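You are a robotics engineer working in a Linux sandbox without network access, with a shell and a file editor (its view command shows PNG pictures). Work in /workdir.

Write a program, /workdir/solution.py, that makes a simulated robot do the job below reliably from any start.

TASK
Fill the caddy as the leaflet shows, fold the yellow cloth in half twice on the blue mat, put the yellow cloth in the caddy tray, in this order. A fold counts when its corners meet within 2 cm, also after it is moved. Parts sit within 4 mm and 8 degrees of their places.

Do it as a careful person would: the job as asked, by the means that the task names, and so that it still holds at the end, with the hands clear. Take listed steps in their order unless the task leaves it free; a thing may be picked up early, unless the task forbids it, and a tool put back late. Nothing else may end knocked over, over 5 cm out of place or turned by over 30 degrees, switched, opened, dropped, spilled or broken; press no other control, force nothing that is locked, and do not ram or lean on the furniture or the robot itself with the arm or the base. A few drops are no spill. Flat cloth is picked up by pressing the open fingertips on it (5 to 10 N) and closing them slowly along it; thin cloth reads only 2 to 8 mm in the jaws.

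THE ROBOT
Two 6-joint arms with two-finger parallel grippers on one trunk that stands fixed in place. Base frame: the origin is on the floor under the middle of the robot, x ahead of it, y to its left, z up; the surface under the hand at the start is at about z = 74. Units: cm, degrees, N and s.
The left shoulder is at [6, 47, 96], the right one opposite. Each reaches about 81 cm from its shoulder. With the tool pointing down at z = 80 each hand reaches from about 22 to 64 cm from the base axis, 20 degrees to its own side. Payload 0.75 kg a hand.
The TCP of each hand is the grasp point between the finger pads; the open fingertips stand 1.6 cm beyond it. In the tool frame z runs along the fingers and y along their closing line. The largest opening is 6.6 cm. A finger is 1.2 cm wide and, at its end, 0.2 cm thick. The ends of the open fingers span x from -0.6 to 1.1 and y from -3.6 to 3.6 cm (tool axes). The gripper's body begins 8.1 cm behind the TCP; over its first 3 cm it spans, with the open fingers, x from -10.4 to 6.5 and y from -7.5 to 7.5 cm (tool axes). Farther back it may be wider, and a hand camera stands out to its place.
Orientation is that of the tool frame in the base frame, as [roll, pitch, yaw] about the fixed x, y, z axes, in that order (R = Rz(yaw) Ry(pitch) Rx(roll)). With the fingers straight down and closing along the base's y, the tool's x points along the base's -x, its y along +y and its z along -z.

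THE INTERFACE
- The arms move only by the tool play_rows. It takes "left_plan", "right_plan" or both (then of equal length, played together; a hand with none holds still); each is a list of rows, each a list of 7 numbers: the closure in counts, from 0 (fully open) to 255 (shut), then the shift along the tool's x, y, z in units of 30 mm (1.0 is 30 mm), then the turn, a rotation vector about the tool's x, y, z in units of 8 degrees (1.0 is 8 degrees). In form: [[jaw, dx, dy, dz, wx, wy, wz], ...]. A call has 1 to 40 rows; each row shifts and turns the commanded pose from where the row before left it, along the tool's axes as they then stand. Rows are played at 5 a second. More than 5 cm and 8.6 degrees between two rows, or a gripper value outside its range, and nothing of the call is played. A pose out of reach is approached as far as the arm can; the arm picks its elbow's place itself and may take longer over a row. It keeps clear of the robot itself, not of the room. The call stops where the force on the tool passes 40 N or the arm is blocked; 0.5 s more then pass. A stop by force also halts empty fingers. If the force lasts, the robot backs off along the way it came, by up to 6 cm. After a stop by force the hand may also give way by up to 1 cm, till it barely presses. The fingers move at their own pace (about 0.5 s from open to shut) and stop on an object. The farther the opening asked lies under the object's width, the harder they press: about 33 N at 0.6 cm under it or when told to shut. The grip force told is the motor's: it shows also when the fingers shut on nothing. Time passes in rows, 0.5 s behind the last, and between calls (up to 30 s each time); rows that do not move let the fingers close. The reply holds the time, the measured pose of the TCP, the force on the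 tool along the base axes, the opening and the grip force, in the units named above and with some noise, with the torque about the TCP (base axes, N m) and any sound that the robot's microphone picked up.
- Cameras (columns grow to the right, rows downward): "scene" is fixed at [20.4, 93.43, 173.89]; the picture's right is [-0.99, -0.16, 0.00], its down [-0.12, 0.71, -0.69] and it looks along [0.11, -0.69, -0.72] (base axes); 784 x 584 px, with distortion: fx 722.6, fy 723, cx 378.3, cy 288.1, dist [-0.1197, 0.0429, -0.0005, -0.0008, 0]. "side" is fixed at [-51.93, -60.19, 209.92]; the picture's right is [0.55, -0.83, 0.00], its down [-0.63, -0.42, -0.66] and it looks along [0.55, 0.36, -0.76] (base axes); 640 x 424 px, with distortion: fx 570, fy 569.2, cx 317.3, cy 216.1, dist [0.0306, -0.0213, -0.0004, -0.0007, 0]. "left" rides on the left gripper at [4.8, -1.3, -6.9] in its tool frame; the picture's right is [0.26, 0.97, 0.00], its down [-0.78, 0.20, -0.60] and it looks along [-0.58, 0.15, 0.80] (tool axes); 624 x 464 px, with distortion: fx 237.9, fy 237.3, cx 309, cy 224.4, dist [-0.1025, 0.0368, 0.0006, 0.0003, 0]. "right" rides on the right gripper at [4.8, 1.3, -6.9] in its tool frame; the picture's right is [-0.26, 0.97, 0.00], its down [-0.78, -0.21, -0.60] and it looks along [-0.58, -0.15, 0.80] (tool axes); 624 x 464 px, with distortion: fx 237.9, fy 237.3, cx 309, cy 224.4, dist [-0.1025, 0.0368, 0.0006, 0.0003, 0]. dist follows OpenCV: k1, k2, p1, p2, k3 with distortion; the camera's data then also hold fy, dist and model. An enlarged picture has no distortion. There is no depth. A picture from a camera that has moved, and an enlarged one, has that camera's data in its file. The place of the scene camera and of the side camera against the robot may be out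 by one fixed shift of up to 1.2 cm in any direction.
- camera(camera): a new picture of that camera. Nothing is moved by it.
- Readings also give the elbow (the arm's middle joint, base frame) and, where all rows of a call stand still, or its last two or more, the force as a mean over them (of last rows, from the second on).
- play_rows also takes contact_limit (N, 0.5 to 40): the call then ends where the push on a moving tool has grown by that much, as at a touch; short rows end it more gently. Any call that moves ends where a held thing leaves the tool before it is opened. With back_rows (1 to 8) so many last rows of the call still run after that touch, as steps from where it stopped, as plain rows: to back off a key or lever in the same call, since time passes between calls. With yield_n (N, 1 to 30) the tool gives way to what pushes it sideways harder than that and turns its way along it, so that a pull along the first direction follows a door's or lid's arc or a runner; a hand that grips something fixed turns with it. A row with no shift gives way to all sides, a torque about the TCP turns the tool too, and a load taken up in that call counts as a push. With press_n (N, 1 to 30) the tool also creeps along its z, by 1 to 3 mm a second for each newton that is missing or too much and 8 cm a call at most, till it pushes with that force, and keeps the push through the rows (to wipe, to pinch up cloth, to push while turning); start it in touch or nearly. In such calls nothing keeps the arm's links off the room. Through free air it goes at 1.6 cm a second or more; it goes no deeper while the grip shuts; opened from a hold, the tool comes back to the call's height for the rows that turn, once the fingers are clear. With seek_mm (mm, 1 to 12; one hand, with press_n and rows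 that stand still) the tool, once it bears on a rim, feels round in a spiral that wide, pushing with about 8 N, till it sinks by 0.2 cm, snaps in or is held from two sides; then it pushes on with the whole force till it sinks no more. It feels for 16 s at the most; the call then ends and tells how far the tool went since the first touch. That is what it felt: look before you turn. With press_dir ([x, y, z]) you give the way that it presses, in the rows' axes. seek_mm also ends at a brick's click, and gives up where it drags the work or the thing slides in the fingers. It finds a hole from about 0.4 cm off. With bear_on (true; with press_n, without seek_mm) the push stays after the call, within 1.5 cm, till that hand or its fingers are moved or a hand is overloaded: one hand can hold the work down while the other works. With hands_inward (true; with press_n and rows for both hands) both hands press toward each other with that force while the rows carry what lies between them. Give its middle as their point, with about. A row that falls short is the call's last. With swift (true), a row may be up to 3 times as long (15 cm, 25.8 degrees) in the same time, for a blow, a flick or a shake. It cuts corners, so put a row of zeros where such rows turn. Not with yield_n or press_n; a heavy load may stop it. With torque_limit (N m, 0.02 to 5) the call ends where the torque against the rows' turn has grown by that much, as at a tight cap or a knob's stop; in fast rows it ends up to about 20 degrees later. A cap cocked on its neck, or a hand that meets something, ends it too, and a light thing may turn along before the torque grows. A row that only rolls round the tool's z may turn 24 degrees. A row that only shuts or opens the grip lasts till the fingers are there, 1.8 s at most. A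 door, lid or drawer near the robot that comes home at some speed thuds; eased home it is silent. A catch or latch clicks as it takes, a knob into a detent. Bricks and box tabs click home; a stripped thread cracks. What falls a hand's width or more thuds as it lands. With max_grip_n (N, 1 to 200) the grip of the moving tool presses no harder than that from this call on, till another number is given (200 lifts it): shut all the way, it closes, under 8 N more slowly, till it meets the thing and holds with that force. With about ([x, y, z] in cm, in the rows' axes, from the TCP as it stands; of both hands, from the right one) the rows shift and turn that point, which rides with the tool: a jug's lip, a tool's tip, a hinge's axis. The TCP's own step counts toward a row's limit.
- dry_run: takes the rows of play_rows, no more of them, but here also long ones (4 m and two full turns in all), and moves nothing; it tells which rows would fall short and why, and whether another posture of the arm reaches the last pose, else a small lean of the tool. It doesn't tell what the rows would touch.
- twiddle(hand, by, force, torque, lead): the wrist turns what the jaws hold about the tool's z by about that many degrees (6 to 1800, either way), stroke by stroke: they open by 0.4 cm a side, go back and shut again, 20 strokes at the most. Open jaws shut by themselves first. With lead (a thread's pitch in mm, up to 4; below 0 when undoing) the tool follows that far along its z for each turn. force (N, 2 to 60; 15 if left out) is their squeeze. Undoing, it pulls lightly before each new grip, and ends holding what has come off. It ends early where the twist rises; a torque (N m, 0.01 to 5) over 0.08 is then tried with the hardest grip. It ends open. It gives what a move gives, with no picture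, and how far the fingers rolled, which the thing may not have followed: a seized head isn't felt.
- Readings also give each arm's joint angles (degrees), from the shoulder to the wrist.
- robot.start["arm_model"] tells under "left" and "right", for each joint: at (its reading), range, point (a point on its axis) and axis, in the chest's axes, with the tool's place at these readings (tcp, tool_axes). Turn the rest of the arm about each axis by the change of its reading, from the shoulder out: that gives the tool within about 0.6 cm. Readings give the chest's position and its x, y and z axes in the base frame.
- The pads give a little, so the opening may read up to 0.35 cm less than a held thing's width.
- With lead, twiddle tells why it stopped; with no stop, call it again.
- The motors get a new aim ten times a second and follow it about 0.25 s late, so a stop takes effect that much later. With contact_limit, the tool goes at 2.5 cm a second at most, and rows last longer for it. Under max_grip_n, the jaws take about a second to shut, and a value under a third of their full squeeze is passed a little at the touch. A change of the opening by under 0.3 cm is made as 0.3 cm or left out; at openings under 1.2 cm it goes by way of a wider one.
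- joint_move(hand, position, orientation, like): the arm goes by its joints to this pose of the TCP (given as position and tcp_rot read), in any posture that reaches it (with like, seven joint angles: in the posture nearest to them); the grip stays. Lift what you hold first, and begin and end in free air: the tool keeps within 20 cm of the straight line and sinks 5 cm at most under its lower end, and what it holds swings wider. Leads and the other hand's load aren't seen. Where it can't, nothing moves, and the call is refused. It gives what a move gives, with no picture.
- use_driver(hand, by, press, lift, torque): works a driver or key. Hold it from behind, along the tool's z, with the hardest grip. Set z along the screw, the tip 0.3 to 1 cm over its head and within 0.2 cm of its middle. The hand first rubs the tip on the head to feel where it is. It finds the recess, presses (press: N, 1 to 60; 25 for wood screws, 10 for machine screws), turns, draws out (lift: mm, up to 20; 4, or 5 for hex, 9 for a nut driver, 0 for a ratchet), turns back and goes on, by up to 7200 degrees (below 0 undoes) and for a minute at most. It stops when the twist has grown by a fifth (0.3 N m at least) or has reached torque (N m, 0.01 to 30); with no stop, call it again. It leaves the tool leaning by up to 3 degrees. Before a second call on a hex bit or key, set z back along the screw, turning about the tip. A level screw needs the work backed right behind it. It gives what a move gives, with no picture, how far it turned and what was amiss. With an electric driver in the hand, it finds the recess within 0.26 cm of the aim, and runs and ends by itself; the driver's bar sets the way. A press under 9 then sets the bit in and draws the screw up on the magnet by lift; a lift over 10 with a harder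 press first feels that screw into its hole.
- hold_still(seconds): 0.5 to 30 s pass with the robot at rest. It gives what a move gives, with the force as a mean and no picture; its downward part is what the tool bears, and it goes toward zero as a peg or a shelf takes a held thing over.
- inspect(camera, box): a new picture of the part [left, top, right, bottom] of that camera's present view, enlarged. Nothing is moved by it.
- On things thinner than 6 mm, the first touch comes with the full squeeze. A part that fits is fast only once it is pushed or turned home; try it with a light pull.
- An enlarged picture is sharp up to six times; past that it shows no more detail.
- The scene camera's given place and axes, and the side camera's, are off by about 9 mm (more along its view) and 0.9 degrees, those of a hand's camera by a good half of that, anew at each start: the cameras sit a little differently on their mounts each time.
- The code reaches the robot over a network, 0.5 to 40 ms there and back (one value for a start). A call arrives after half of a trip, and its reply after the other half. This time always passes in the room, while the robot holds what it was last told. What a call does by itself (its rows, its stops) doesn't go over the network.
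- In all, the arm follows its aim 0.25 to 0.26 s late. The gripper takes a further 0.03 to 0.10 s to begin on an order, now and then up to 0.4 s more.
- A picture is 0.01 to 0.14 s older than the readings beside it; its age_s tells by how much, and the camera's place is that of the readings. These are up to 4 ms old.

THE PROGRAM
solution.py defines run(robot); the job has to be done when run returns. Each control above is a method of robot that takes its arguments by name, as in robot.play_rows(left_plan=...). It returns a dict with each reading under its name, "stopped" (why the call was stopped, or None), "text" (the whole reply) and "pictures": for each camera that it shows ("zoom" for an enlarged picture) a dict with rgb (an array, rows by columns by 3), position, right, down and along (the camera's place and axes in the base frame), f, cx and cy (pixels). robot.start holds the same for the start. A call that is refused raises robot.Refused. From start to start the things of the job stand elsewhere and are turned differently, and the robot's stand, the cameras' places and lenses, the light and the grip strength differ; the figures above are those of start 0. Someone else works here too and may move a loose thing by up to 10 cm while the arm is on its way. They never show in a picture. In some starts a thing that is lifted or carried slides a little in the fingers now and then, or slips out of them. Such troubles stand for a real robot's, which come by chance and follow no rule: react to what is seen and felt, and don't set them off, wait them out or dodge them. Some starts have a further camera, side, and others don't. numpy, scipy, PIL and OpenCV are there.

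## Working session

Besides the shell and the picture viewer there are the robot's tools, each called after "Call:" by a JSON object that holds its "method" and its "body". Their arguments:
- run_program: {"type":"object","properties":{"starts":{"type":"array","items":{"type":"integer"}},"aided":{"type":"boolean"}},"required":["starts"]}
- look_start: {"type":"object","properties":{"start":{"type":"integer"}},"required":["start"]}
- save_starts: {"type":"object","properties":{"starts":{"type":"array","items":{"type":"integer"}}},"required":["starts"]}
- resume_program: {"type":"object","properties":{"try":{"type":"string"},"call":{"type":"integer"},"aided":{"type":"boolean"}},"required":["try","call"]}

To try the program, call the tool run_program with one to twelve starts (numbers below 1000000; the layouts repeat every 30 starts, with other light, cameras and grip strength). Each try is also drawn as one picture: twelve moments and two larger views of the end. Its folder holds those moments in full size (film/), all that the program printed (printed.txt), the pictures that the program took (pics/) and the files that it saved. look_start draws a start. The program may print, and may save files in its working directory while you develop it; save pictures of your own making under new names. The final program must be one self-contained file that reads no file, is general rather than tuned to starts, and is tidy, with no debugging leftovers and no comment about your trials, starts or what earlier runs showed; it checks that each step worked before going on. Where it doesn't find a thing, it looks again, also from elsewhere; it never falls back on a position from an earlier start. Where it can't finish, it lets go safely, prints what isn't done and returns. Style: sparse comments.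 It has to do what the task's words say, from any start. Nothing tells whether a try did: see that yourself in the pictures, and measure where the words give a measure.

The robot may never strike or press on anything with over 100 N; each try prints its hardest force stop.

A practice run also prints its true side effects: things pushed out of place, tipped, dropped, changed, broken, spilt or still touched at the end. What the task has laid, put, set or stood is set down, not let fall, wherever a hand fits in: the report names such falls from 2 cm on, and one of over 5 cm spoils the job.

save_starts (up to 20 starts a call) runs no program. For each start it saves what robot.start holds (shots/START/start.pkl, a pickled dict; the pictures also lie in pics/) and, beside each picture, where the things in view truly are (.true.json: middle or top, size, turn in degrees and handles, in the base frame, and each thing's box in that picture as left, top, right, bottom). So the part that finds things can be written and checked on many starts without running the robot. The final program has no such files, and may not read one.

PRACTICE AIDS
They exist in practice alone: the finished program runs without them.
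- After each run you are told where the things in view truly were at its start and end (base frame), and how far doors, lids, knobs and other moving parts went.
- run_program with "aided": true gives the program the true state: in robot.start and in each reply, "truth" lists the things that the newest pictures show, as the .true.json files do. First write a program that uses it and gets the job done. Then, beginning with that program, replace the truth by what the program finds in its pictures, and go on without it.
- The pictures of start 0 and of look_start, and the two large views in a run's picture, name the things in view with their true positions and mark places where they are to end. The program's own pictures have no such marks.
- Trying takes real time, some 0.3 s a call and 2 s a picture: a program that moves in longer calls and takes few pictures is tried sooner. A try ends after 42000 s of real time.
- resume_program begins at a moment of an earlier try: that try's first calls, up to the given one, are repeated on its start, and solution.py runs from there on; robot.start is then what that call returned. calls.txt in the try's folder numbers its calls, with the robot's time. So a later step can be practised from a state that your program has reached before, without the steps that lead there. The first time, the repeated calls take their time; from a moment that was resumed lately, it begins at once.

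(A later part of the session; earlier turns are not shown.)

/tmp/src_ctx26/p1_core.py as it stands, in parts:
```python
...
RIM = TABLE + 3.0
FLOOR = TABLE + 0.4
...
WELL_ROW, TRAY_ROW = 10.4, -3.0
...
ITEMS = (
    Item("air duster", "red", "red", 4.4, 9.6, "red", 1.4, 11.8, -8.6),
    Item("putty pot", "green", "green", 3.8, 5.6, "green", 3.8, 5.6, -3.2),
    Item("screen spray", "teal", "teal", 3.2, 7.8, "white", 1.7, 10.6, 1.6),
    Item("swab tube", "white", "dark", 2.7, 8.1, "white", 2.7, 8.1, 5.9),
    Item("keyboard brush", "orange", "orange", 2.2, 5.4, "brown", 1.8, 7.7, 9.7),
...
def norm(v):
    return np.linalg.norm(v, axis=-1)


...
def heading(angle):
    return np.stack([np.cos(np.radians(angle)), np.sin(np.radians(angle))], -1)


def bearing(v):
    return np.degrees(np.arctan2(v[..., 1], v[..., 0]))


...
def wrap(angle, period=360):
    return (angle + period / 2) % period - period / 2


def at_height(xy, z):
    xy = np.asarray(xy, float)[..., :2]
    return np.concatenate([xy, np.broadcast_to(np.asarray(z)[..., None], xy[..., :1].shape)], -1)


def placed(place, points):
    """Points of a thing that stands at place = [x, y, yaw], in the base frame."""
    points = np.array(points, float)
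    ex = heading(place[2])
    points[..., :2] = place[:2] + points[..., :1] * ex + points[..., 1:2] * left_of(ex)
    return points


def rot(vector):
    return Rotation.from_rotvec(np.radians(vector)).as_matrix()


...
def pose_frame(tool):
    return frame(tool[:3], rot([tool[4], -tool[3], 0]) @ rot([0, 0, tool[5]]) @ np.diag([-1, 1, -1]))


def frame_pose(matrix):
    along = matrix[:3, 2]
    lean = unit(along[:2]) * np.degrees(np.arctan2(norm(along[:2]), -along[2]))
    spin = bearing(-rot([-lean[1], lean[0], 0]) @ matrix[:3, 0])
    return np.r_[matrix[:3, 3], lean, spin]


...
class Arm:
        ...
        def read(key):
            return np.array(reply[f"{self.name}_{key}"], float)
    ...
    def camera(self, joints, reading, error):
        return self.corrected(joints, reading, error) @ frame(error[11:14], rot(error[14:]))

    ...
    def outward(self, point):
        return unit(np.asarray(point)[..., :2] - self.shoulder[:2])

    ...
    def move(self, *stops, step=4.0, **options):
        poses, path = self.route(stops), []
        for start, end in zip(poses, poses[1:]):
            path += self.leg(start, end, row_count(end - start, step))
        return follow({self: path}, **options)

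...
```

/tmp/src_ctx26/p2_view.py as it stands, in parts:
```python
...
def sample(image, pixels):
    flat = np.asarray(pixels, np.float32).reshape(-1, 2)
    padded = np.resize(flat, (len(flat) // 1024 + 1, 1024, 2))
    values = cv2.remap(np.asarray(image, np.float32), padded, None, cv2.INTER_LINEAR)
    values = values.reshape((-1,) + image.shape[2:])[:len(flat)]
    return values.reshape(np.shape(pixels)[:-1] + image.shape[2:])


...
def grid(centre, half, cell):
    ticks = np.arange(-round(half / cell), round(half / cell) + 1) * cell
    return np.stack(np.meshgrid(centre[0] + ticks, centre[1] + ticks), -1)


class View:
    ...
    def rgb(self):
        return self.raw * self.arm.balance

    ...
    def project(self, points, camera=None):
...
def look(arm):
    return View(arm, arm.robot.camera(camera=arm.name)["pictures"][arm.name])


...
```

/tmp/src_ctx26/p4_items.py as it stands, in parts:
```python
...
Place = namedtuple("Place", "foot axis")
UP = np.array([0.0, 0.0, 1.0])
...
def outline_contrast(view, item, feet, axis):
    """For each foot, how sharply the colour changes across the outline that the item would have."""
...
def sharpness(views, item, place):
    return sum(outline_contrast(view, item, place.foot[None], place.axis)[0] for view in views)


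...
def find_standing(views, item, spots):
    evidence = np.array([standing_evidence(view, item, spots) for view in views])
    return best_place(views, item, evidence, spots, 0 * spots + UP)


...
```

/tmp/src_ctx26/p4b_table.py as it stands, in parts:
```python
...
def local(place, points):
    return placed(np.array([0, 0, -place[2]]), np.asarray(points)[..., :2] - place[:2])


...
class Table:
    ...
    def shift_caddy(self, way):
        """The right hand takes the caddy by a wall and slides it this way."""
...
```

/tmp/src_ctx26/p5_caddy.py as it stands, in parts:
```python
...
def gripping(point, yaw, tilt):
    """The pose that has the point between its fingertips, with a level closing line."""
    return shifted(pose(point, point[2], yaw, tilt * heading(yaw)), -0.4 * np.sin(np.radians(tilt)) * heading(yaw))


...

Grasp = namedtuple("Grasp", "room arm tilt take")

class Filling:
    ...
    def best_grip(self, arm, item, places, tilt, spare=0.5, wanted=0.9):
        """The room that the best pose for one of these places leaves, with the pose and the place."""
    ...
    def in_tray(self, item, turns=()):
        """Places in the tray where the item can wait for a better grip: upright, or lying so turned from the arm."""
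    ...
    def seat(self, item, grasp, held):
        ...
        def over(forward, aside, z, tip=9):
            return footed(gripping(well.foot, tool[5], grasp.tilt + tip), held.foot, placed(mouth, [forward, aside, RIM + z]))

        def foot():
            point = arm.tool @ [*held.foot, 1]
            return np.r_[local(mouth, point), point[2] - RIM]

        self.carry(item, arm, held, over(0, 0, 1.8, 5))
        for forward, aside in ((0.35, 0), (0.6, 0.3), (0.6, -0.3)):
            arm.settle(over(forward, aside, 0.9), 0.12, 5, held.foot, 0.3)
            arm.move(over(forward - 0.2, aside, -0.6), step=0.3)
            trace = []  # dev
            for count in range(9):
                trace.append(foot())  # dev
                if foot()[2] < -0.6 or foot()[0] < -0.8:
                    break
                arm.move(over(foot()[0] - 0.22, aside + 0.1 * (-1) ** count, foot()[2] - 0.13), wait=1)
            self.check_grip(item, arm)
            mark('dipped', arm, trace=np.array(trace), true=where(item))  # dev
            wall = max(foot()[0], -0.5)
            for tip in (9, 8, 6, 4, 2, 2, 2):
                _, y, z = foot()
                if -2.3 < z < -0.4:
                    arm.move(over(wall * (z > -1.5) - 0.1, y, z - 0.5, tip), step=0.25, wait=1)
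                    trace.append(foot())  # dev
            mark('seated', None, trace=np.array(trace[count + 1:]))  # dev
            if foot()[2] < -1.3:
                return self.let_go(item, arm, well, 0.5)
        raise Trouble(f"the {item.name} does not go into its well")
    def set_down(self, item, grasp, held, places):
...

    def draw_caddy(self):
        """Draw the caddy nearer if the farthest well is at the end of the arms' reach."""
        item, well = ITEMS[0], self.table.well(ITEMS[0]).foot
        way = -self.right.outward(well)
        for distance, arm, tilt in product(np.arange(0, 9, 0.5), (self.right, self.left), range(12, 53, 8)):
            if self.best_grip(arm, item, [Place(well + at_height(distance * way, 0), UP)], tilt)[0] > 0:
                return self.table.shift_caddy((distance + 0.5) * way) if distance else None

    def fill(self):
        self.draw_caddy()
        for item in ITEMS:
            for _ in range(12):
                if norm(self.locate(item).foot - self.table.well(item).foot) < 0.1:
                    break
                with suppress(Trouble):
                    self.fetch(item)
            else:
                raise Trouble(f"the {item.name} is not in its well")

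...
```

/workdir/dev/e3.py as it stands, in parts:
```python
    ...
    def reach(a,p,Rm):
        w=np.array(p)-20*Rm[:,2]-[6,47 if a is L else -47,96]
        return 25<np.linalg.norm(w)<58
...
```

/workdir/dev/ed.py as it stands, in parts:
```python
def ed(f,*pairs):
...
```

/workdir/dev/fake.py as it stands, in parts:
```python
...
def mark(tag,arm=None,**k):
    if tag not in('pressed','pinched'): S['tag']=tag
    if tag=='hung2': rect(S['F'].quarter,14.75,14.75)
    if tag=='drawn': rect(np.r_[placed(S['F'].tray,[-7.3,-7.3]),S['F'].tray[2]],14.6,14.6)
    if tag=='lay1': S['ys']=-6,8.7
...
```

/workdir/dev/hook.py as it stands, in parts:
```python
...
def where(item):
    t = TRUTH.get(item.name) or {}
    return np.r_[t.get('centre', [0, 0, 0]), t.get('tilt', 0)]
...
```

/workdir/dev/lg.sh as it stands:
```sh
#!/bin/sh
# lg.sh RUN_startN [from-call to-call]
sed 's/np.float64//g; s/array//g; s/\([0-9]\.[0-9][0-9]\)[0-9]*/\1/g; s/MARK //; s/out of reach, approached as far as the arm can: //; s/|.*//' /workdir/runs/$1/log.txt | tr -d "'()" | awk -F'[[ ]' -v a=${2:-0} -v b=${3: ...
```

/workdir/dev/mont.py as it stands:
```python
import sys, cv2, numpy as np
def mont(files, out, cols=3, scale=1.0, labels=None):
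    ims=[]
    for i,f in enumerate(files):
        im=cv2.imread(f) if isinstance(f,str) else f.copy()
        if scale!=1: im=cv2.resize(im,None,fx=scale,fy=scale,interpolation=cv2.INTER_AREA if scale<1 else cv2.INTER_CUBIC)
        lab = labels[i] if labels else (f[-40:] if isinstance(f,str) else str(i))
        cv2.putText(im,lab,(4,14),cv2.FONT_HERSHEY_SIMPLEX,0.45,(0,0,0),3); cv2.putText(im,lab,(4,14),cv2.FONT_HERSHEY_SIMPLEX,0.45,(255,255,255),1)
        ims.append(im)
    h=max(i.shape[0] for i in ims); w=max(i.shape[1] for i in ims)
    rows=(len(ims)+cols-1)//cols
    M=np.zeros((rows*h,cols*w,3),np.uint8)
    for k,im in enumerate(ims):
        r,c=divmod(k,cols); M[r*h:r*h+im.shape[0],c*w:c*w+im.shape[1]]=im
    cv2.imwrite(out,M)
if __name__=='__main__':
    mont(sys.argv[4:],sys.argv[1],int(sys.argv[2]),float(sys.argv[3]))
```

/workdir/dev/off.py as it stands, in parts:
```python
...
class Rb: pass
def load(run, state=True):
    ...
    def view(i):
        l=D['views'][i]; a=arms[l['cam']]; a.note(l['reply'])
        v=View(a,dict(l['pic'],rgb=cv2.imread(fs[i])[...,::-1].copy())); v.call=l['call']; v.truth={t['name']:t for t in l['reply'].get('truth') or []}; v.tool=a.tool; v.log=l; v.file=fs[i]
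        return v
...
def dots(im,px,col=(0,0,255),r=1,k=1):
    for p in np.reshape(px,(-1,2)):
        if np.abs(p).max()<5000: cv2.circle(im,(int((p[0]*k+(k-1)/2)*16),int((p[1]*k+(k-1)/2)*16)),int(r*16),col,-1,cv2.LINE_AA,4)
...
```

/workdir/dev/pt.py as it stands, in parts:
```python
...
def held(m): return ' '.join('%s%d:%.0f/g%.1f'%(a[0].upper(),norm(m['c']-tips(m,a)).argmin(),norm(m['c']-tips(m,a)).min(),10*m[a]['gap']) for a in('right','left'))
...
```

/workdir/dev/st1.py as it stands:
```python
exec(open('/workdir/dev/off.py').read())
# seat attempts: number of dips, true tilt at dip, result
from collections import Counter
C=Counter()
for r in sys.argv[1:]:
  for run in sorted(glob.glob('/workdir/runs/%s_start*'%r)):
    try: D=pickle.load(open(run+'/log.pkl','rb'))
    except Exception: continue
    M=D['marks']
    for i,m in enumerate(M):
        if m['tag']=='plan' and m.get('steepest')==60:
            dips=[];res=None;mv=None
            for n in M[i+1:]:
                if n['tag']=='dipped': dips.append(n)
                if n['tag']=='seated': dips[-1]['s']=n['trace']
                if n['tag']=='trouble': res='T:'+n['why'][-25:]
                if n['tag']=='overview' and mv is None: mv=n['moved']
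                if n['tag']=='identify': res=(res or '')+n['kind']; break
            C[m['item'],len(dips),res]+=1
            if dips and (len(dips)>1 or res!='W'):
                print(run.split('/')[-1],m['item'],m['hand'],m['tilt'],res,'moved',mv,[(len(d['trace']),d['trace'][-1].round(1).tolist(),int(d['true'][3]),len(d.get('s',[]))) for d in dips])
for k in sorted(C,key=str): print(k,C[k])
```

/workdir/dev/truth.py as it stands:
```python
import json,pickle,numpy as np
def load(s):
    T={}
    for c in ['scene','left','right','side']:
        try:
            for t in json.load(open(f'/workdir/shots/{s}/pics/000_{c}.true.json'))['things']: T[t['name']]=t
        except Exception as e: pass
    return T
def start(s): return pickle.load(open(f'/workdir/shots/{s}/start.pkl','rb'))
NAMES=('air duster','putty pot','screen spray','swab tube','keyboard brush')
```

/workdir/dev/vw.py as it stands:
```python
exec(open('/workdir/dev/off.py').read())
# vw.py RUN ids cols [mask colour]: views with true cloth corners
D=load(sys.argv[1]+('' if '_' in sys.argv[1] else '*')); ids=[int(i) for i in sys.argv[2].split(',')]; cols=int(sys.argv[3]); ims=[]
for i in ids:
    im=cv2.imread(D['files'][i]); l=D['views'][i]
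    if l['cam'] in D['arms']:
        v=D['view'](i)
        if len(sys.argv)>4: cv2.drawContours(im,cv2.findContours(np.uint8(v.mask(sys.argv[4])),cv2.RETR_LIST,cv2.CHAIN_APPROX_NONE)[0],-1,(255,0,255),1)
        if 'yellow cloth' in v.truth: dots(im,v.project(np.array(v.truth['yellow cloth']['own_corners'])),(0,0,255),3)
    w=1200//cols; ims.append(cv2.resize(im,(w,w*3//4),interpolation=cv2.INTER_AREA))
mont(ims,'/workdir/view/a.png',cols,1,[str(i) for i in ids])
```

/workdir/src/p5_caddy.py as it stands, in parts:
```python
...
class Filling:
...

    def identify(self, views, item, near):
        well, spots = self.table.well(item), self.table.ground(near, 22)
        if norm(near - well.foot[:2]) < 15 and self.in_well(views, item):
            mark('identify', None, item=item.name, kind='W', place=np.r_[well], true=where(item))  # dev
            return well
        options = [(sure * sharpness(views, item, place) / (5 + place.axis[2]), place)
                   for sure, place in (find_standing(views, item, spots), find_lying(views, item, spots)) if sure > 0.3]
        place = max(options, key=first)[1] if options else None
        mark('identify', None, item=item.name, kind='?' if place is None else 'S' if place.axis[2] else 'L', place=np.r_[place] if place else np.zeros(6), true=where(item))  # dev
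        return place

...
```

```bash
cd /workdir && cat > dev/st2.py <<'E'
exec(open('/workdir/dev/off.py').read())
# first dips: error of the item's foot against the true well, along (forward, aside) of the hand
R=[]
for r in sys.argv[1:]:
  for run in sorted(glob.glob('/workdir/runs/%s_start*'%r)):
    try: D=pickle.load(open(run+'/log.pkl','rb'))
    except Exception: continue
    M=D['marks']
    if 'state' not in D: continue
    caddy=np.array(D['state']['caddy'])
    for i,m in enumerate(M):
        if m['tag']=='overview': caddy=caddy+m['moved']
        if m['tag']=='plan': p=m; n=0
        if m['tag']=='dipped':
            item=[x for x in ITEMS if x.name==p['item']][0]
            T={t['name']:t for t in D['views'][m['view']]['reply']['truth']}
            if not R: print(T.keys(), [v for k,v in T.items() if 'caddy' in k], T.get(item.name))
            R.append(1); break
E
python3 dev/st2.py 140 | cut -c1-1500; python3 dev/st1.py 132 135 136 138 140 | cut -c1-260
```

```text
dict_keys(['air duster', 'putty pot', 'screen spray', 'swab tube', 'keyboard brush', 'yellow cloth', 'blue mat', 'caddy tray', 'caddy', 'leaflet', 'fan carton', 'white spares box right front ear', 'white spares box right side', 'paste carton', 'white spares box front wall', 'white spares box wall top']) [{'name': 'caddy tray', 'top': [56.6, -17.2, 74.4], 'size': [23.0, 19.8], 'yaw': -75.0}, {'name': 'caddy', 'centre': [59.5, -16.5, 75.5], 'size': [24.0, 26.8, 3.0], 'yaw': -75.0, 'tilt': 0, 'foot_top_z': [74.0, 77.0]}] {'name': 'air duster', 'centre': [66.6, -6.0, 81.9], 'size': [4.4, 4.4, 11.8], 'yaw': -74.0, 'tilt': 10, 'foot_top_z': [75.7, 88.2]}
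132_start119 putty pot right 24 W moved [-0.3  -0.19 -0.03] [(8, [-0.9, -0.1, 0.1], 7, 0), (3, [-0.0, 0.3, -0.6], 7, 5)]
132_start120 keyboard brush right 12 R moved [-0.07 -0.31 -0.71] [(5, [-0.2, 0.1, -0.7], 9, 4)]
132_start120 keyboard brush right 12 L moved [-0.19  4.46  1.63] [(9, [-0.7, 0.0, 2.5], 8, 0), (8, [-1.2, 0.4, 1.8], 27, 0), (1, [0.5, -0.2, -0.6], 82, 4)]
132_start120 keyboard brush right 48 L moved [-0.06  0.02  0.16] [(2, [-0.1, 0.3, -0.8], 23, 4)]
132_start120 keyboard brush right 56 R moved [-0.08 -0.13 -0.48] [(2, [-0.2, 0.1, -1.1], 9, 4)]
132_start120 keyboard brush right 12 T:does not go into its wellS moved [ 0.18 -0.29  2.19] [(9, [-0.7, -0.3, 2.5], 7, 0), (9, [-0.6, 0.2, 2.5], 8, 0), (9, [-0.7, -0.4, 2.5], 6, 0)]
132_start120 keyboard brush right 12 R moved [-0.01 -0.32 -0.77] [(4, [-0.2, 0.2, -0.9], 9, 4)]
132_start124 screen spray right 52 R moved [-0.15 -0.07 -0.14] [(3, [-0.1, -0.0, -0.7], 10, 5)]
132_start128 keyboard brush right 12 R moved [-0.15 -0.35 -0.66] [(4, [-0.0, 0.2, -0.6], 9, 5)]
132_start128 keyboard brush right 48 W moved [0.29 0.5  0.09] [(9, [-0.7, -0.1, 0.4], 15, 0), (8, [-0.7, 0.4, -0.6], 41, 7)]
135_start130 swab tube right 24 W moved [-0.1   0.29 -0.45] [(9, [-0.7, 0.0, 0.2], 13, 0), (8, [-0.8, 0.2, -0.5], 19, 7)]
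135_start131 air duster right 52 W moved [-0.63 -0.09  1.38] [(6, [-0.7, -0.1, -0.6], 11, 1), (7, [-0.7, 0.3, -0.6], 12, 3)]
135_start134 putty pot right 24 W moved [-0.81 -0.47  0.76] [(9, [-0.6, 0.0, 0.3], 7, 0), (8, [-1.0, 0.6, -1.2], 7, 3)]
135_start135 keyboard brush right 12 W moved [-0.22 -0.16 -1.34] [(9, [-0.7, -0.0, 0.2], 8, 0), (1, [0.5, 0.5, -1.3], 8, 2)]
135_start148 putty pot right 40 W moved [-0.84 -0.09  0.69] [(8, [-0.9, -0.0, -0.5], 9, 1), (8, [-1.0, 0.2, -0.7], 9, 3)]
135_start148 screen spray right 28 W moved [-0.64  0.28 -0.46] [(6, [-0.8, 0.1, -0.6], 9, 1), (8, [-1.0, 0.4, -1.3], 7, 3)]
135_start149 air duster left 28 T:does not go into its wellS moved [-0.69  0.43  2.09] [(9, [-1.1, 0.0, -0.2], 10, 0), (9, [-0.8, 0.2, -0.4], 10, 0), (9, [-0.7, -0.2, -0.2], 14, 0)]
136_start132 air duster right 52 T:does not go into its wellL moved [-0.63 -0.92  1.3 ] [(8, [-1.0, 0.0, -0.6], 10, 1), (9, [-0.9, 0.4, -0.4], 10, 1), (8, [-0.8, -0.4, -0.4], 12, 0)]
136_start135 swab tube right 4 W moved [-0.19 -0.18 -1.  ] [(7, [-0.9, -0.3, 0.3], 8, 0), (1, [0.2, 0.1, -0.8], 9, 3)]
136_start135 keyboard brush right 12 W moved [-0.24 -0.31 -1.51] [(9, [-0.8, -0.0, 0.1], 8, 0), (4, [0.0, 0.7, -1.2], 8, 4)]
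136_start139 keyboard brush right 36 W moved [-0.52 -0.04 -1.3 ] [(9, [-0.9, -0.0, 0.2], 9, 0), (2, [0.2, 0.3, -0.9], 8, 3)]
136_start158 screen spray right 20 W moved [-0.86  0.12 -0.79] [(9, [-0.8, 0.0, 0.3], 8, 0), (6, [-0.6, 0.3, -0.9], 8, 4)]
138_start132 screen spray right 40 T:does not go into its wellS moved [-0.01  0.01 -0.03] [(9, [-0.9, -0.1, 0.6], 11, 0), (9, [-0.3, 0.3, 0.5], 5, 0), (9, [-0.2, -0.1, 0.4], 0, 0)]
138_start148 screen spray right 20 W moved [-0.26 -0.84 -1.01] [(9, [-0.7, -0.0, 0.3], 7, 0), (9, [-0.3, 0.3, 0.1], 1, 0), (5, [-0.3, -0.4, -0.9], 1, 5)]
138_start158 putty pot right 32 W moved [-0.99 -0.33 -0.29] [(9, [-0.8, -0.0, 0.2], 9, 0), (9, [-0.4, 0.2, -0.1], 9, 3)]
138_start173 swab tube right 4 S moved [0.08 2.72 1.73] [(6, [-0.9, -0.1, 0.2], 11, 0), (6, [-0.5, 0.3, -0.7], 23, 6)]
140_start181 screen spray right 36 W moved [-0.1  -0.59 -1.2 ] [(7, [-0.8, 0.1, -0.6], 9, 1), (9, [-0.5, 0.3, 0.1], 9, 0), (9, [-1.3, -0.5, -1.0], 9, 4)]
140_start182 air duster right 16 ? moved [0.48 1.01 0.45] [(9, [-0.8, -0.1, -0.1], 15, 0), (8, [-0.6, 0.3, -0.7], 19, 7)]
140_start190 putty pot right 52 W moved [-0.62 -0.14  0.22] [(6, [-0.7, 0.0, -0.6], 9, 1), (6, [-0.7, 0.2, -0.8], 8, 4)]
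140_start199 air duster right 48 W moved [-0.45  0.28  1.21] [(8, [-0.8, -0.3, 0.2], 11, 0), (7, [-0.5, 0.4, -0.7], 10, 5)]
('air duster', 0, 'T:is not firmly in the handS') 1
('air duster', 1, 'W') 56
('air duster', 2, '?') 1
('air duster', 2, 'W') 2
('air duster', 3, 'T:does not go into its wellL') 1
('air duster', 3, 'T:does not go into its wellS') 1
('keyboard brush', 0, 'T:is not firmly in the hand') 1
('keyboard brush', 0, 'T:is not firmly in the handL') 1
('keyboard brush', 1, 'L') 1
('keyboard brush', 1, 'R') 4
('keyboard brush', 1, 'W') 51
('keyboard brush', 2, 'W') 4
('keyboard brush', 3, 'L') 1
('keyboard brush', 3, 'T:does not go into its wellS') 1
('putty pot', 0, 'T:is not firmly in the handL') 2
('putty pot', 0, 'T:is not firmly in the handS') 3
('putty pot', 1, 'W') 52
('putty pot', 2, 'W') 5
('screen spray', 0, 'T:is no longer where it wasS') 1
('screen spray', 0, 'T:is not firmly in the handS') 1
('screen spray', 0, 'T:is not firmly in the handW') 1
('screen spray', 1, 'R') 1
('screen spray', 1, 'W') 52
('screen spray', 2, 'W') 2
('screen spray', 3, 'T:does not go into its wellS') 1
('screen spray', 3, 'W') 2
('swab tube', 0, 'T:is not firmly in the handS') 2
('swab tube', 1, 'W') 54
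('swab tube', 2, 'S') 1
('swab tube', 2, 'W') 2
```

```bash
cd /workdir && cat > dev/st2.py <<'E'
exec(open('/workdir/dev/off.py').read())
# first dips: error of the item's foot against the true well, along (forward, aside) of the hand
R=[];N=[]
for r in sys.argv[1:]:
  for run in sorted(glob.glob('/workdir/runs/%s_start*'%r)):
    try: D=pickle.load(open(run+'/log.pkl','rb'))
    except Exception: continue
    M=D['marks']
    if 'state' not in D: continue
    caddy=np.array(D['state']['caddy'])
    for i,m in enumerate(M):
        if m['tag']=='overview':
            caddy=caddy+m['moved']; t=[t for k in range(3) for t in D['views'][m['view']-k]['reply']['truth'] if t['name']=='caddy']
            if t: tc=np.r_[t[0]['centre'][:2],t[0]['yaw']]
        if m['tag']=='identify': idn=m
        if m['tag']=='plan': p=m; n=0
        if m['tag']=='dipped':
            n+=1
            if n>1: continue
            item=[x for x in ITEMS if x.name==p['item']][0]
            tool=m[p['hand']]['tool']; inv=np.linalg.inv(pose_frame(gripping(np.array([0,0,max(4.6,item.shoulder-1.8)]),0,p['tilt'])))
            c=(tool@inv@[0,0,item.height/2,1])[:3]; yaw=frame_pose(tool)[5]; L=lambda v:local(np.array([0,0,yaw]),v)
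            ew=placed(tc,[item.well,WELL_ROW])-placed(caddy,[item.well,WELL_ROW])
            s=M[i+1]['trace'] if M[i+1]['tag']=='seated' else []
            ep=idn['true'][:2]-idn['place'][:2]
            R.append([ITEMS.index(item),p['tilt'],len(s)>1,len(m['trace']),*L(m['true'][:3]-c),*L(ew),*m['trace'][-1],*(s[-1][:2] if len(s) else (0,0)),*L(ep),idn['kind']=='S',wrap(yaw-bearing(c[:2]-[6,-47])),m['true'][3]]); N.append(run.split('/')[-1])
R=np.array(R); ok=R[:,2]>0; pc=lambda a:np.percentile(a,(5,25,50,75,95))
for name,k in (('item f',4),('item a',5),('well f',6),('well a',7),('dip f',8),('dip a',9),('end f',11),('end a',12),('pick f',13),('pick a',14)): print(name,pc(R[ok&(R[:,15]>0),k]))
for i in range(5): r=R[ok&(R[:,0]==i)]; print(i,np.median(r[:,[4,5,8,9,11,12]],0),r[:,[4,5,8,9,11,12]].std(0))
for n,r in zip(N,R):
    if not r[2]: print(n,r[[0,1,3,16,17]].astype(int),'item',r[4:6],'well',r[6:8],'dip',r[8:11],'S' if r[15] else 'L')
E
python3 dev/st2.py 132 135 136 138 140 | cut -c1-200
```

```text
item f [-0.87 -0.31 -0.02  0.38  0.8 ]
item a [-0.52 -0.21  0.03  0.36  0.82]
well f [-0.82 -0.24  0.01  0.49  0.97]
well a [-0.49 -0.18  0.02  0.35  0.77]
dip f [-0.74 -0.37 -0.18 -0.04  0.11]
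dip a [-0.07  0.01  0.08  0.14  0.24]
end f [-0.4  -0.28 -0.17 -0.08  0.07]
end a [-0.25 -0.06  0.03  0.09  0.19]
pick f [-0.56 -0.23 -0.04  0.29  0.73]
pick a [-0.47 -0.25 -0.01  0.22  0.67]
0 [-0.15  0.11 -0.3   0.   -0.09  0.01] [0.42 0.44 0.22 0.06 0.2  0.1 ]
1 [-0.01 -0.01 -0.16  0.1  -0.15  0.03] [0.55 0.39 0.28 0.12 0.12 0.16]
2 [-0.01  0.01 -0.2   0.08 -0.22  0.04] [0.56 0.39 0.24 0.08 0.15 0.1 ]
3 [ 0.1   0.02 -0.24  0.1  -0.18 -0.01] [0.47 0.4  0.26 0.07 0.15 0.13]
4 [-0.11  0.06 -0.09  0.15 -0.2   0.05] [0.56 0.39 0.23 0.1  0.16 0.18]
132_start119 [ 1 24  8 30  7] item [ 0.23 -0.06] well [ 0.52 -0.04] dip [-0.92 -0.11  0.08] S
132_start120 [ 4 12  9 61  8] item [-0.18  0.51] well [-0.8   0.46] dip [-0.69  0.01  2.49] L
132_start120 [ 4 12  9 61  7] item [-0.12  0.46] well [-0.66  0.43] dip [-0.75 -0.33  2.51] L
132_start128 [ 4 48  9 20 15] item [-0.45  0.09] well [0.14 0.07] dip [-0.7  -0.06  0.39] L
135_start130 [ 3 24  9 20 13] item [-0.36  0.15] well [-0.15  0.08] dip [-0.67  0.02  0.19] S
135_start131 [  0  52   6 -10  11] item [-0.64 -0.72] well [-0.52 -0.87] dip [-0.74 -0.07 -0.64] S
135_start134 [ 1 24  9 30  7] item [-0.61  0.28] well [-0.24  0.23] dip [-0.6   0.02  0.29] S
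135_start135 [ 4 12  9 71  8] item [ 0.21 -1.11] well [ 0.68 -1.1 ] dip [-0.72 -0.05  0.18] S
135_start148 [ 1 40  8 10  9] item [0.1  0.53] well [0.22 0.63] dip [-0.95 -0.04 -0.51] S
135_start148 [ 2 28  6  9  9] item [0.18 0.54] well [0.12 0.52] dip [-0.78  0.05 -0.64] S
135_start149 [  0  28   9 -88  10] item [-0.32  0.42] well [-0.08  0.46] dip [-1.1   0.03 -0.16] S
136_start132 [  0  52   8 -10  10] item [-0.21  1.03] well [-0.05  0.91] dip [-1.    0.05 -0.58] S
136_start135 [ 3  4  7 61  8] item [ 0.3  -1.01] well [ 0.83 -1.15] dip [-0.9  -0.3   0.28] S
136_start135 [ 4 12  9 71  8] item [ 0.16 -1.17] well [ 0.72 -1.16] dip [-0.79 -0.02  0.15] S
136_start139 [ 4 36  9 31  9] item [ 0.75 -0.2 ] well [ 1.03 -0.07] dip [-0.94 -0.01  0.22] S
136_start158 [ 2 20  9  0  8] item [0.05 0.1 ] well [0.14 0.11] dip [-0.77  0.04  0.26] S
138_start132 [ 2 40  9 31 11] item [-0.89  0.76] well [0.45 0.78] dip [-0.87 -0.09  0.63] S
138_start148 [ 2 20  9 10  7] item [-0.01  0.48] well [0.2  0.43] dip [-0.73 -0.03  0.25] S
138_start158 [ 1 32  9  0  9] item [0.   0.15] well [0.15 0.09] dip [-0.82 -0.02  0.17] S
138_start173 [ 3  4  6 71 11] item [ 0.66 -0.36] well [ 0.72 -0.38] dip [-0.87 -0.11  0.16] S
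140_start181 [ 2 36  7  0  9] item [-0.27 -0.04] well [-0.22 -0.05] dip [-0.85  0.11 -0.57] S
140_start182 [ 0 16  9  0 15] item [-0.94  0.66] well [-0.79  0.74] dip [-0.85 -0.1  -0.08] S
140_start190 [ 1 52  6  9  9] item [-0.19  0.07] well [-0.27  0.06] dip [-0.74  0.05 -0.63] S
140_start199 [ 0 48  8  0 11] item [0.57 0.72] well [0.92 0.14] dip [-0.8  -0.32  0.16] S
```

```bash
cd /workdir && cat > dev/hp.py <<'E'
exec(open('/workdir/dev/off.py').read())
S=pickle.load(open('/tmp/held.pkl','rb'))
def pivoted(held, turn):
    pads = np.array([0, 0, 0.8])
    return Place(pads + rot([0, turn, 0]) @ (held.foot - pads), rot([0, turn, 0]) @ held.axis)
def skin(view, tool, item, held):
    """The colours on the side of the held item that faces the camera."""
    axes = [np.cross(held.axis, (0, 1, 0)), (0, 1, 0), held.axis]
    points = [at_height(item.width / 2 * heading(np.arange(-60, 61, 5)), z) @ axes for z in np.arange(1, item.shoulder, 0.1)]
    points += [at_height(r * heading(np.arange(0, 360, 14.4)), item.shoulder if r > item.cap_width / 2 else item.height) @ axes for r in np.arange(0.2, item.width / 2, 0.1)]
    px=view.project(held.foot + points, np.linalg.inv(tool) @ view.frame)
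    shades = np.sqrt(sample(view.raw, px))
    return shades / shades.mean(),px
ims=[];lab=[]
for k in range(1,len(S)):
    if S[k]['n']==0: continue
    a,b=S[k-1],S[k]
    for s in a,b: v=s['view']; v.raw=cv2.GaussianBlur(np.float32(cv2.imread(v.file)[...,::-1]),(0,0),.7)
    was,px0=skin(a['view'],a['view'].tool,a['item'],a['held'])
    T=np.arange(-40,41); E=np.array([np.abs(skin(b['view'],b['view'].tool,a['item'],pivoted(a['held'],t))[0]-was).mean() for t in T])
    print(k,b['name'],a['item'].name,a['tilt'],'true',a['true'][3]-b['true'][3],'fit',T[E.argmin()],'%.3f %.3f'%(E.min(),E[40]))
    if str(k) in sys.argv[1:]:
        for s,px in (a,px0),(b,skin(b['view'],b['view'].tool,a['item'],pivoted(a['held'],T[E.argmin()]))[1]):
            im=cv2.imread(s['view'].file); dots(im,px[::4,::3],(0,255,255),1); ims.append(im[40:400,162:462]); lab.append(str(k))
    a['view'].raw=b['view'].raw=None
if ims: mont(ims,'/workdir/view/a.png',6,.7,lab)
E
python3 dev/hp.py 71 263 272
```

```text
32 132.119.34 putty pot 24 true 0.0 fit -2 0.031 0.035
42 132.120.63 keyboard brush 12 true -19.0 fit -9 0.195 0.199
43 132.120.64 keyboard brush 12 true -55.0 fit -1 0.207 0.207
47 132.120.84 keyboard brush 12 true -1.0 fit -2 0.054 0.059
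48 132.120.85 keyboard brush 12 true 2.0 fit 1 0.053 0.054
71 132.128.75 keyboard brush 48 true -26.0 fit -30 0.200 0.221
76 135.130.54 swab tube 24 true -6.0 fit -8 0.066 0.108
79 135.131.30 air duster 52 true -1.0 fit -1 0.044 0.050
91 135.134.34 putty pot 24 true 0.0 fit -2 0.037 0.041
100 135.135.58 keyboard brush 12 true 0.0 fit -2 0.047 0.053
118 135.148.38 putty pot 40 true 0.0 fit 0 0.020 0.020
120 135.148.47 screen spray 28 true 2.0 fit 0 0.051 0.051
124 135.149.26 air duster 28 true 0.0 fit 0 0.023 0.023
125 135.149.27 air duster 28 true -4.0 fit -3 0.032 0.064
137 136.132.30 air duster 52 true 0.0 fit 0 0.024 0.024
138 136.132.31 air duster 52 true -2.0 fit -2 0.041 0.054
148 136.135.54 swab tube 4 true -1.0 fit 0 0.020 0.020
150 136.135.63 keyboard brush 12 true 0.0 fit -1 0.039 0.044
156 136.139.62 keyboard brush 36 true 1.0 fit 0 0.090 0.090
190 136.158.46 screen spray 20 true 0.0 fit -1 0.045 0.048
206 138.132.54 screen spray 40 true 6.0 fit -3 0.070 0.073
207 138.132.55 screen spray 40 true 5.0 fit -6 0.067 0.072
234 138.148.46 screen spray 20 true 6.0 fit 8 0.052 0.076
235 138.148.47 screen spray 20 true 0.0 fit -1 0.031 0.032
255 138.158.38 putty pot 32 true 0.0 fit -1 0.031 0.031
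263 138.173.50 swab tube 4 true -12.0 fit -13 0.108 0.155
267 140.181.46 screen spray 36 true 0.0 fit -1 0.045 0.045
268 140.181.47 screen spray 36 true 0.0 fit 0 0.062 0.062
272 140.182.26 air duster 16 true -4.0 fit -8 0.069 0.121
301 140.190.38 putty pot 52 true 1.0 fit 0 0.050 0.050
321 140.199.30 air duster 48 true 1.0 fit -1 0.061 0.063
```

View /workdir/view/a.png

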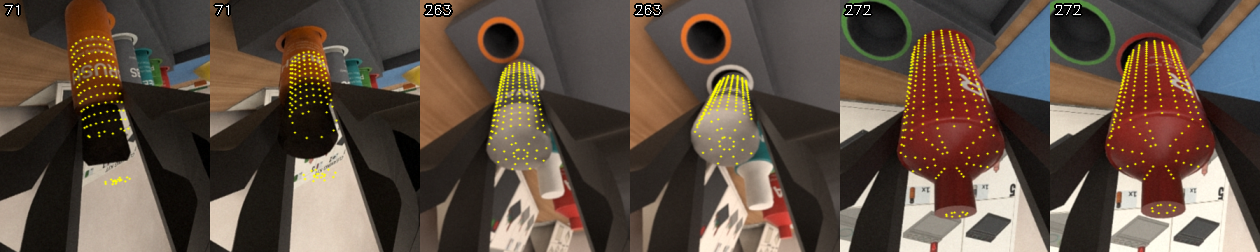

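```bash
cd /workdir && cat > dev/iw.py <<'E'
exec(open('/workdir/dev/off.py').read())
# in_well evidence at every identify near the well
Z={'air duster':80.3,'putty pot':77.2,'screen spray':79.7,'swab tube':78.4,'keyboard brush':78.2}
R=[]
for r in sys.argv[1:]:
  for run in sorted(glob.glob('/workdir/runs/%s_start*'%r)):
    try: D=load(run.split('/')[-1])
    except Exception: continue
    if 'state' not in D: continue
    caddy=np.array(D['state']['caddy']); dipped=None
    for m in D['marks']:
        if m['tag']=='overview': caddy=caddy+m['moved']; ov=m
        if m['tag']=='plan': p=m
        if m['tag']=='dipped': dipped=p['item']
        if m['tag']=='identify' and m['item']==dipped:
            item=[x for x in ITEMS if x.name==m['item']][0]; views=[D['view'](ov['view']-k) for k in range(3)]
            foot=placed(caddy,[item.well,WELL_ROW,FLOOR])
            if norm(m['true'][:2]-foot[:2])>7: continue
            light = np.median([sample(view.rgb.max(-1), view.project(at_height(grid(foot, 0.6, 0.3), RIM))) for view in views])
            sure,place=find_standing(views,item,at_height(grid(foot,.8,.4).reshape(-1,2),FLOOR))
            sh=[outline_contrast(v,item,place.foot[None],UP)[0] for v in views]
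            s2,p2=find_standing(views,item,at_height(grid(foot,.8,.4).reshape(-1,2),FLOOR+2))
            good=abs(m['true'][2]-Z[item.name])<.3 and m['true'][3]<9
            R.append((ITEMS.index(item),good,light,sure,sum(sh),min(sh),norm(place.foot-foot),sharpness(views,item,p2)/sum(sh)))
            if not good: print(run.split('/')[-1],ov['view'],m['kind'],m['true'],np.array(R[-1]))
R=np.array(R,float)
for i in range(5):
    r=R[(R[:,0]==i)&(R[:,1]>0)]; print(i,len(r),*[np.percentile(r[:,k],(0,5,50,100)) for k in (3,4,5,6,7)])
E
time python3 dev/iw.py 132 135 136 138 140 | cut -c1-220
```

```text
132_start120 67 L [ 56.8 -31.2  76.6 120. ] [ 4.    0.   14.33  0.2   4.44  1.43  1.01  0.99]
132_start120 72 L [ 55.4 -31.3  76.5  65. ] [ 4.    0.   13.74  0.12  5.42  1.55  1.33  0.87]
132_start128 72 L [ 50.1 -16.5  76.5 118. ] [ 4.    0.   12.18  0.18  5.6   1.73  1.12  0.85]
138_start173 53 S [ 60.1 -25.3  78.3  90. ] [  3.     0.   189.57   0.04   4.76   1.36   1.83   0.74]
140_start182 29 ? [53.5 -6.7 81.5 29. ] [  0.     0.   186.35   0.     2.68   0.78   0.06   1.  ]
140_start182 32 S [53.5 -6.7 81.5 29. ] [ 0.    0.   93.53  0.    2.79  0.81  1.01  1.61]
140_start182 37 W [55.3 -5.1 79.2 90. ] [  0.     0.   166.05   1.     3.76   1.01   0.9    0.86]
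140_start192 32 W [65.5 -2.5 81.5 11. ] [  0.     0.   136.08   1.     5.17   1.69   0.34   0.51]
0 56 [1. 1. 1. 1.] [4.14 4.34 5.22 6.37] [1.33 1.39 1.61 2.  ] [0.   0.06 0.08 0.27] [0.47 0.49 0.64 0.9 ]
1 57 [1. 1. 1. 1.] [3.9  4.29 4.75 5.35] [1.3  1.39 1.54 1.74] [0.   0.05 0.12 0.3 ] [0.79 0.83 0.88 1.02]
2 58 [0.49 0.69 1.   1.  ] [4.27 4.73 6.27 6.92] [1.23 1.41 2.03 2.26] [0.   0.   0.08 0.22] [0.53 0.6  0.83 0.89]
3 56 [0.91 0.94 1.   1.  ] [6.67 6.91 8.18 9.08] [2.17 2.25 2.66 2.99] [0.   0.   0.08 0.22] [0.73 0.75 0.89 0.96]
4 58 [0.59 0.61 0.81 0.97] [3.61 3.76 4.   4.42] [1.2  1.21 1.31 1.45] [0.   0.04 0.12 0.32] [0.84 0.85 0.93 1.01]
real	1m27.854s
user	1m25.884s
sys	0m0.932s
```

```bash
cd /workdir && python3 - <<'E'
exec(open('/workdir/dev/off.py').read())
D=load('140_start192')
last=None
for i,v in enumerate(D['views']):
    for t in v['reply']['truth'] or []:
        if t['name']=='air duster' and (t['centre'],t['tilt'])!=last: last=t['centre'],t['tilt']; print(i,v.get('tag'),last)
for m in D['marks'][:14]:
    if m['tag'] in('plan','dipped','seated'): print(m['tag'],m['view'],m.get('tilt'),m.get('trace'))
E
python3 dev/vw.py 140_start192 29,30,31,32 4 >/dev/null
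```

```text
0 None ([40.7, -8.3, 79.9], 0)
29 0 seated ([64.5, -3.1, 82.2], 19)
30 None ([65.5, -2.5, 81.5], 11)
37 0 seated ([66.3, -2.0, 80.3], 0)
38 None ([66.1, -2.1, 80.3], 0)
45 0 seated ([65.8, -2.3, 80.3], 0)
46 None ([65.6, -2.3, 80.3], 0)
53 0 seated ([65.5, -2.5, 80.3], 0)
54 None ([65.6, -2.6, 80.3], 0)
61 0 seated ([65.5, -2.8, 80.3], 0)
62 None ([65.5, -2.9, 80.3], 0)
plan 27 52 None
dipped 29 None [[ 0.54  0.1   0.67]
 [ 0.19  0.01  0.31]
 [ 0.04 -0.01 -0.23]
 [-0.16 -0.03 -0.34]
 [-0.43 -0.05 -0.45]
 [-0.53 -0.09 -0.45]
 [-0.8  -0.1  -0.62]]
seated 29 None [[-0.63  0.02 -0.83]
 [-0.58  0.01 -1.07]
 [-0.45  0.04 -1.09]
 [-0.39  0.04 -1.17]
 [-0.43  0.01 -1.33]
 [-0.38  0.02 -1.36]
 [-0.34  0.02 -1.36]]
plan 35 52 None
```

View /workdir/view/a.png

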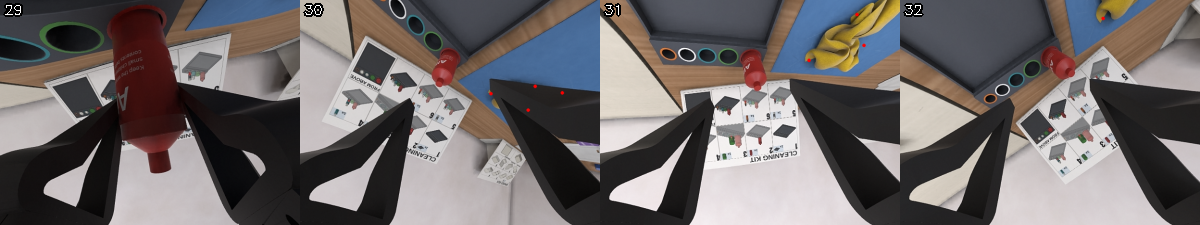

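```bash
cd /workdir && python3 - <<'E'
exec(open('/workdir/dev/off.py').read())
R=[]
for r in (132,135,136,138,140):
  for run in sorted(glob.glob('/workdir/runs/%s_start*'%r)):
    M=pickle.load(open(run+'/log.pkl','rb'))['marks']
    for m in M:
        if m['tag']=='plan': p=m
        if m['tag']=='dipped': d=m
        if m['tag']=='seated' and len(m['trace'])>1:
            R.append((m['trace'][-1,2],len(m['trace'])))
            if R[-1][0]>-2.2: print(run[-12:],p['item'],p['tilt'],d['true'][3],m['trace'][:,2])
R=np.array(R); print(np.percentile(R[:,0],(0,5,50,95,100)),np.bincount(R[:,1].astype(int)))
E
W=200 dev/lg.sh 140_start186 | grep -v STOP | head -24; ls shots | wc -l; ls shots/0 shots/0/pics; cat dev/truth.py | head -30
```

```text
132_start128 keyboard brush 48 41.0 [-1.23 -1.26 -1.31 -1.4  -1.57 -1.65 -2.1 ]
135_start130 swab tube 24 19.0 [-0.44 -0.44 -1.04 -1.24 -1.48 -1.69 -1.97]
135_start141 air duster 24 10.0 [-1.09 -1.49 -1.9  -2.02 -2.12 -2.13 -2.16]
136_start150 air duster 20 7.0 [-1.23 -1.35 -1.73 -2.03 -2.03 -2.03 -2.04]
138_start135 air duster 24 7.0 [-0.99 -1.05 -1.48 -1.89 -1.97 -2.02 -2.03]
138_start141 swab tube 20 8.0 [-0.89 -1.08 -1.61 -2.02 -2.06 -2.07 -2.11]
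138_start141 keyboard brush 16 10.0 [-0.72 -0.87 -1.42 -1.87 -1.94 -1.93 -1.97]
140_start185 screen spray 32 6.0 [-1.53 -1.13 -1.24 -1.72 -1.98 -2.   -1.99]
140_start192 air duster 52 19.0 [-0.83 -1.07 -1.09 -1.17 -1.33 -1.36 -1.36]
140_start194 air duster 32 6.0 [-1.15 -1.44 -1.53 -1.65 -1.6  -1.6  -1.6 ]
[-3.01 -2.66 -2.48 -2.3  -1.36] [  0   0   1  14 146 108   6  16]
[50 87 159] overview 6.59 6.59 {fits: 3, moved: [-0.  , -0.  , -0.01]}
[50 87 161] identify 6.59 6.59 {item: air duster, kind: S, place: [31.39,  1.24, 74.  ,  0.  ,  0.  ,  1.  ], true: [31.4,  1.4, 79.9,  0. ]}
[50 87 161] plan 6.59 6.59 {item: air duster, hand: left, tilt: 24, room: 0.77, steepest: 60}
[57 101 173] carry 4.28 6.59 {lift: 4, detour: 0, 0}
[66 113 187] dipped 4.28 6.59 {trace: [[ 0.14,  0.  , -0.51],
[70 118 195] seated 4.28 6.59 {trace: [[-0.25,  0.12, -1.52],
[79 134 210] overview 4.90 6.59 {fits: 3, moved: [-0.12,  0.2 ,  0.6 ]}
[79 134 210] identify 4.90 6.59 {item: air duster, kind: W, place: [60.59,  7.85, 74.4 ,  0.  ,  0.  ,  1.  ], true: [60.7,  8.3, 80.3,  0. ]}
[85 143 218] overview 4.90 6.59 {fits: 3, moved: [ 0.03, -0.06,  0.03]}
[85 143 219] identify 4.90 6.59 {item: putty pot, kind: S, place: [ 33.73, -15.58,  74.  ,   0.  ,   0.  ,   1.  ], true: [ 34. , -15.3,  76.8,   0. ]}
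[85 143 219] plan 4.90 6.59 {item: putty pot, hand: right, tilt: 0, room: 0.80, steepest: 68}
[91 154 229] carry 4.90 3.67 {lift: 4, detour: 0, 0}
[102 172 247] overview 4.90 6.59 {fits: 3, moved: [-0.01,  0.04, -0.03]}
[102 172 248] identify 4.90 6.59 {item: putty pot, kind: S, place: [48.59, -7.51, 74.4 ,  0.  ,  0.  ,  1.  ], true: [48.7, -7.1, 77.2,  0. ]}
[102 172 248] plan 4.90 6.59 {item: putty pot, hand: right, tilt: 0, room: 0.89, steepest: 68}
[109 182 256] carry 4.90 3.67 {lift: 4, detour: 0, 0}
[120 198 272] overview 4.90 6.59 {fits: 3, moved: [ 0.02, -0.01,  0.01]}
[120 198 273] identify 4.90 6.59 {item: putty pot, kind: S, place: [48.82, -7.81, 74.4 ,  0.  ,  0.  ,  1.  ], true: [48.9, -7.4, 77.2,  0. ]}
[120 198 273] plan 4.90 6.59 {item: putty pot, hand: right, tilt: 0, room: 0.89, steepest: 68}
[130 211 284] carry 4.90 3.67 {lift: 4, detour: 0, 0}
[141 227 301] overview 4.90 6.55 {fits: 3, moved: [-0.02,  0.01, -0.01]}
[141 227 301] identify 4.90 6.55 {item: putty pot, kind: S, place: [49.85, -7.42, 74.4 ,  0.  ,  0.  ,  1.  ], true: [50. , -7. , 77.2,  0. ]}
[141 227 301] plan 4.90 6.55 {item: putty pot, hand: right, tilt: 4, room: 0.87, steepest: 68}
[148 238 311] carry 4.90 3.67 {lift: 4, detour: 0, 0}
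30
shots/0:
pics
start.pkl

shots/0/pics:
000_left.json
000_left.png
000_left.true.json
000_right.json
000_right.png
000_right.true.json
000_scene.json
000_scene.png
000_scene.true.json
000_side.json
000_side.png
000_side.true.json
import json,pickle,numpy as np
def load(s):
    T={}
    for c in ['scene','left','right','side']:
        try:
            for t in json.load(open(f'/workdir/shots/{s}/pics/000_{c}.true.json'))['things']: T[t['name']]=t
        except Exception as e: pass
    return T
def start(s): return pickle.load(open(f'/workdir/shots/{s}/start.pkl','rb'))
NAMES=('air duster','putty pot','screen spray','swab tube','keyboard brush')
```

```bash
cd /workdir && cat > /tmp/e.py <<'E'
import sys; sys.path.insert(0,'/workdir/dev')
from ed import ed
ed('src/p5_caddy.py',
'''Grasp = namedtuple(''','''def pivoted(held, turn):
    pads, axes = np.array([0, 0, 0.8]), rot([0, turn, 0])
    return Place(pads + axes @ (held.foot - pads), axes @ held.axis)


def skin(view, item, held):
    """The colours on the held item's top and on its side toward the camera."""
    axes, body = [np.cross(held.axis, (0, 1, 0)), (0, 1, 0), held.axis], item.width / 2
    side = [at_height(body * heading(np.linspace(-60, 60, 25)), z) for z in np.arange(1, item.shoulder, 0.1)]
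    top = [at_height(r * heading(np.linspace(0, 346, 25)), item.shoulder if r > item.cap_width / 2 else item.height)
           for r in np.arange(0.2, body, 0.1)]
    camera = np.linalg.inv(view.arm.tool) @ view.frame
    shades = np.sqrt(sample(view.raw, view.project(held.foot + np.array(side + top) @ axes, camera)))
    return shades / shades.mean()


def turn_in_hand(view, item, held, before):
    """By how much the item has pivoted between the fingers since it showed these colours."""
    return min(range(-40, 41), key=lambda turn: np.abs(skin(view, item, pivoted(held, turn)) - before).mean())


Grasp = namedtuple(''',
'''        for forward, aside in ((0.35, 0), (0.6, 0.3), (0.6, -0.3)):''',
'''        before = skin(look(arm), item, held)
        for forward, aside in ((0.5, 0), (0.6, 0.3), (0.6, -0.3)):''',
('''            for tip in (9, 8, 6, 4, 2, 2, 2):''','''            mark('seated\''''),
'''            turns = []  # dev
            for tip in (9, 8, 6, 4, 2, 2, 2):
                (_, y, z), turn = foot(), turn_in_hand(look(arm), item, held, before)
                turns.append((turn, tip, where(item)[3]))  # dev
                if turn < -6 and z > -2:
                    mark('pivot', None, turns=turns)  # dev
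                    return self.set_down(item, grasp._replace(tilt=grasp.tilt + turn), pivoted(held, turn), self.in_tray(item))
                if not -2.3 < z < -0.4:
                    break
                arm.move(over(wall * (z > -1.5) - 0.1, y, z - 0.5, tip), step=0.25, wait=1)
                trace.append(foot())  # dev
            mark('seated', None, turns=turns, trace=np.array(trace[count + 1:]))  # dev
@@''',
('''    def draw_caddy(self):''','''    def fill(self):'''),
'''    def draw_caddy(self, item):
        """Draw the caddy nearer if the item's well is at the end of the arms' reach. Gives whether it did."""
        well = self.table.well(item).foot
        way = -self.right.outward(well)
        for distance, arm, tilt in product(np.arange(0, 9, 0.5), (self.right, self.left), range(12, 53, 8)):
            if self.best_grip(arm, item, [Place(well + at_height(distance * way, 0), UP)], tilt)[0] > -0.1:
                if distance:
                    self.table.shift_caddy((distance + 0.5) * way)
                return distance > 0
        return False

@@''')
E
python3 /tmp/e.py; grep -n -A3 '@@' src/p5_caddy.py; cat dev/ed.py
```

```text
198:@@            mark('seated', None, trace=np.array(trace[count + 1:]))  # dev
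199-            if foot()[2] < -1.3:
200-                return self.let_go(item, arm, well, 0.5)
201-        raise Trouble(f"the {item.name} does not go into its well")
--
255:@@    def fill(self):
256-        self.draw_caddy()
257-        for item in ITEMS:
258-            for _ in range(12):
def ed(f,*pairs):
    f='/workdir/'+f; s=open(f).read()
    for a,b in zip(pairs[::2],pairs[1::2]):
        if isinstance(a,tuple):
            i=s.index(a[0]); j=s.index(a[1],i) if a[1] else len(s); s=s[:i]+b+s[j:]
        else:
            assert s.count(a)==1,(s.count(a),a); s=s.replace(a,b)
    open(f,'w').write(s)
```

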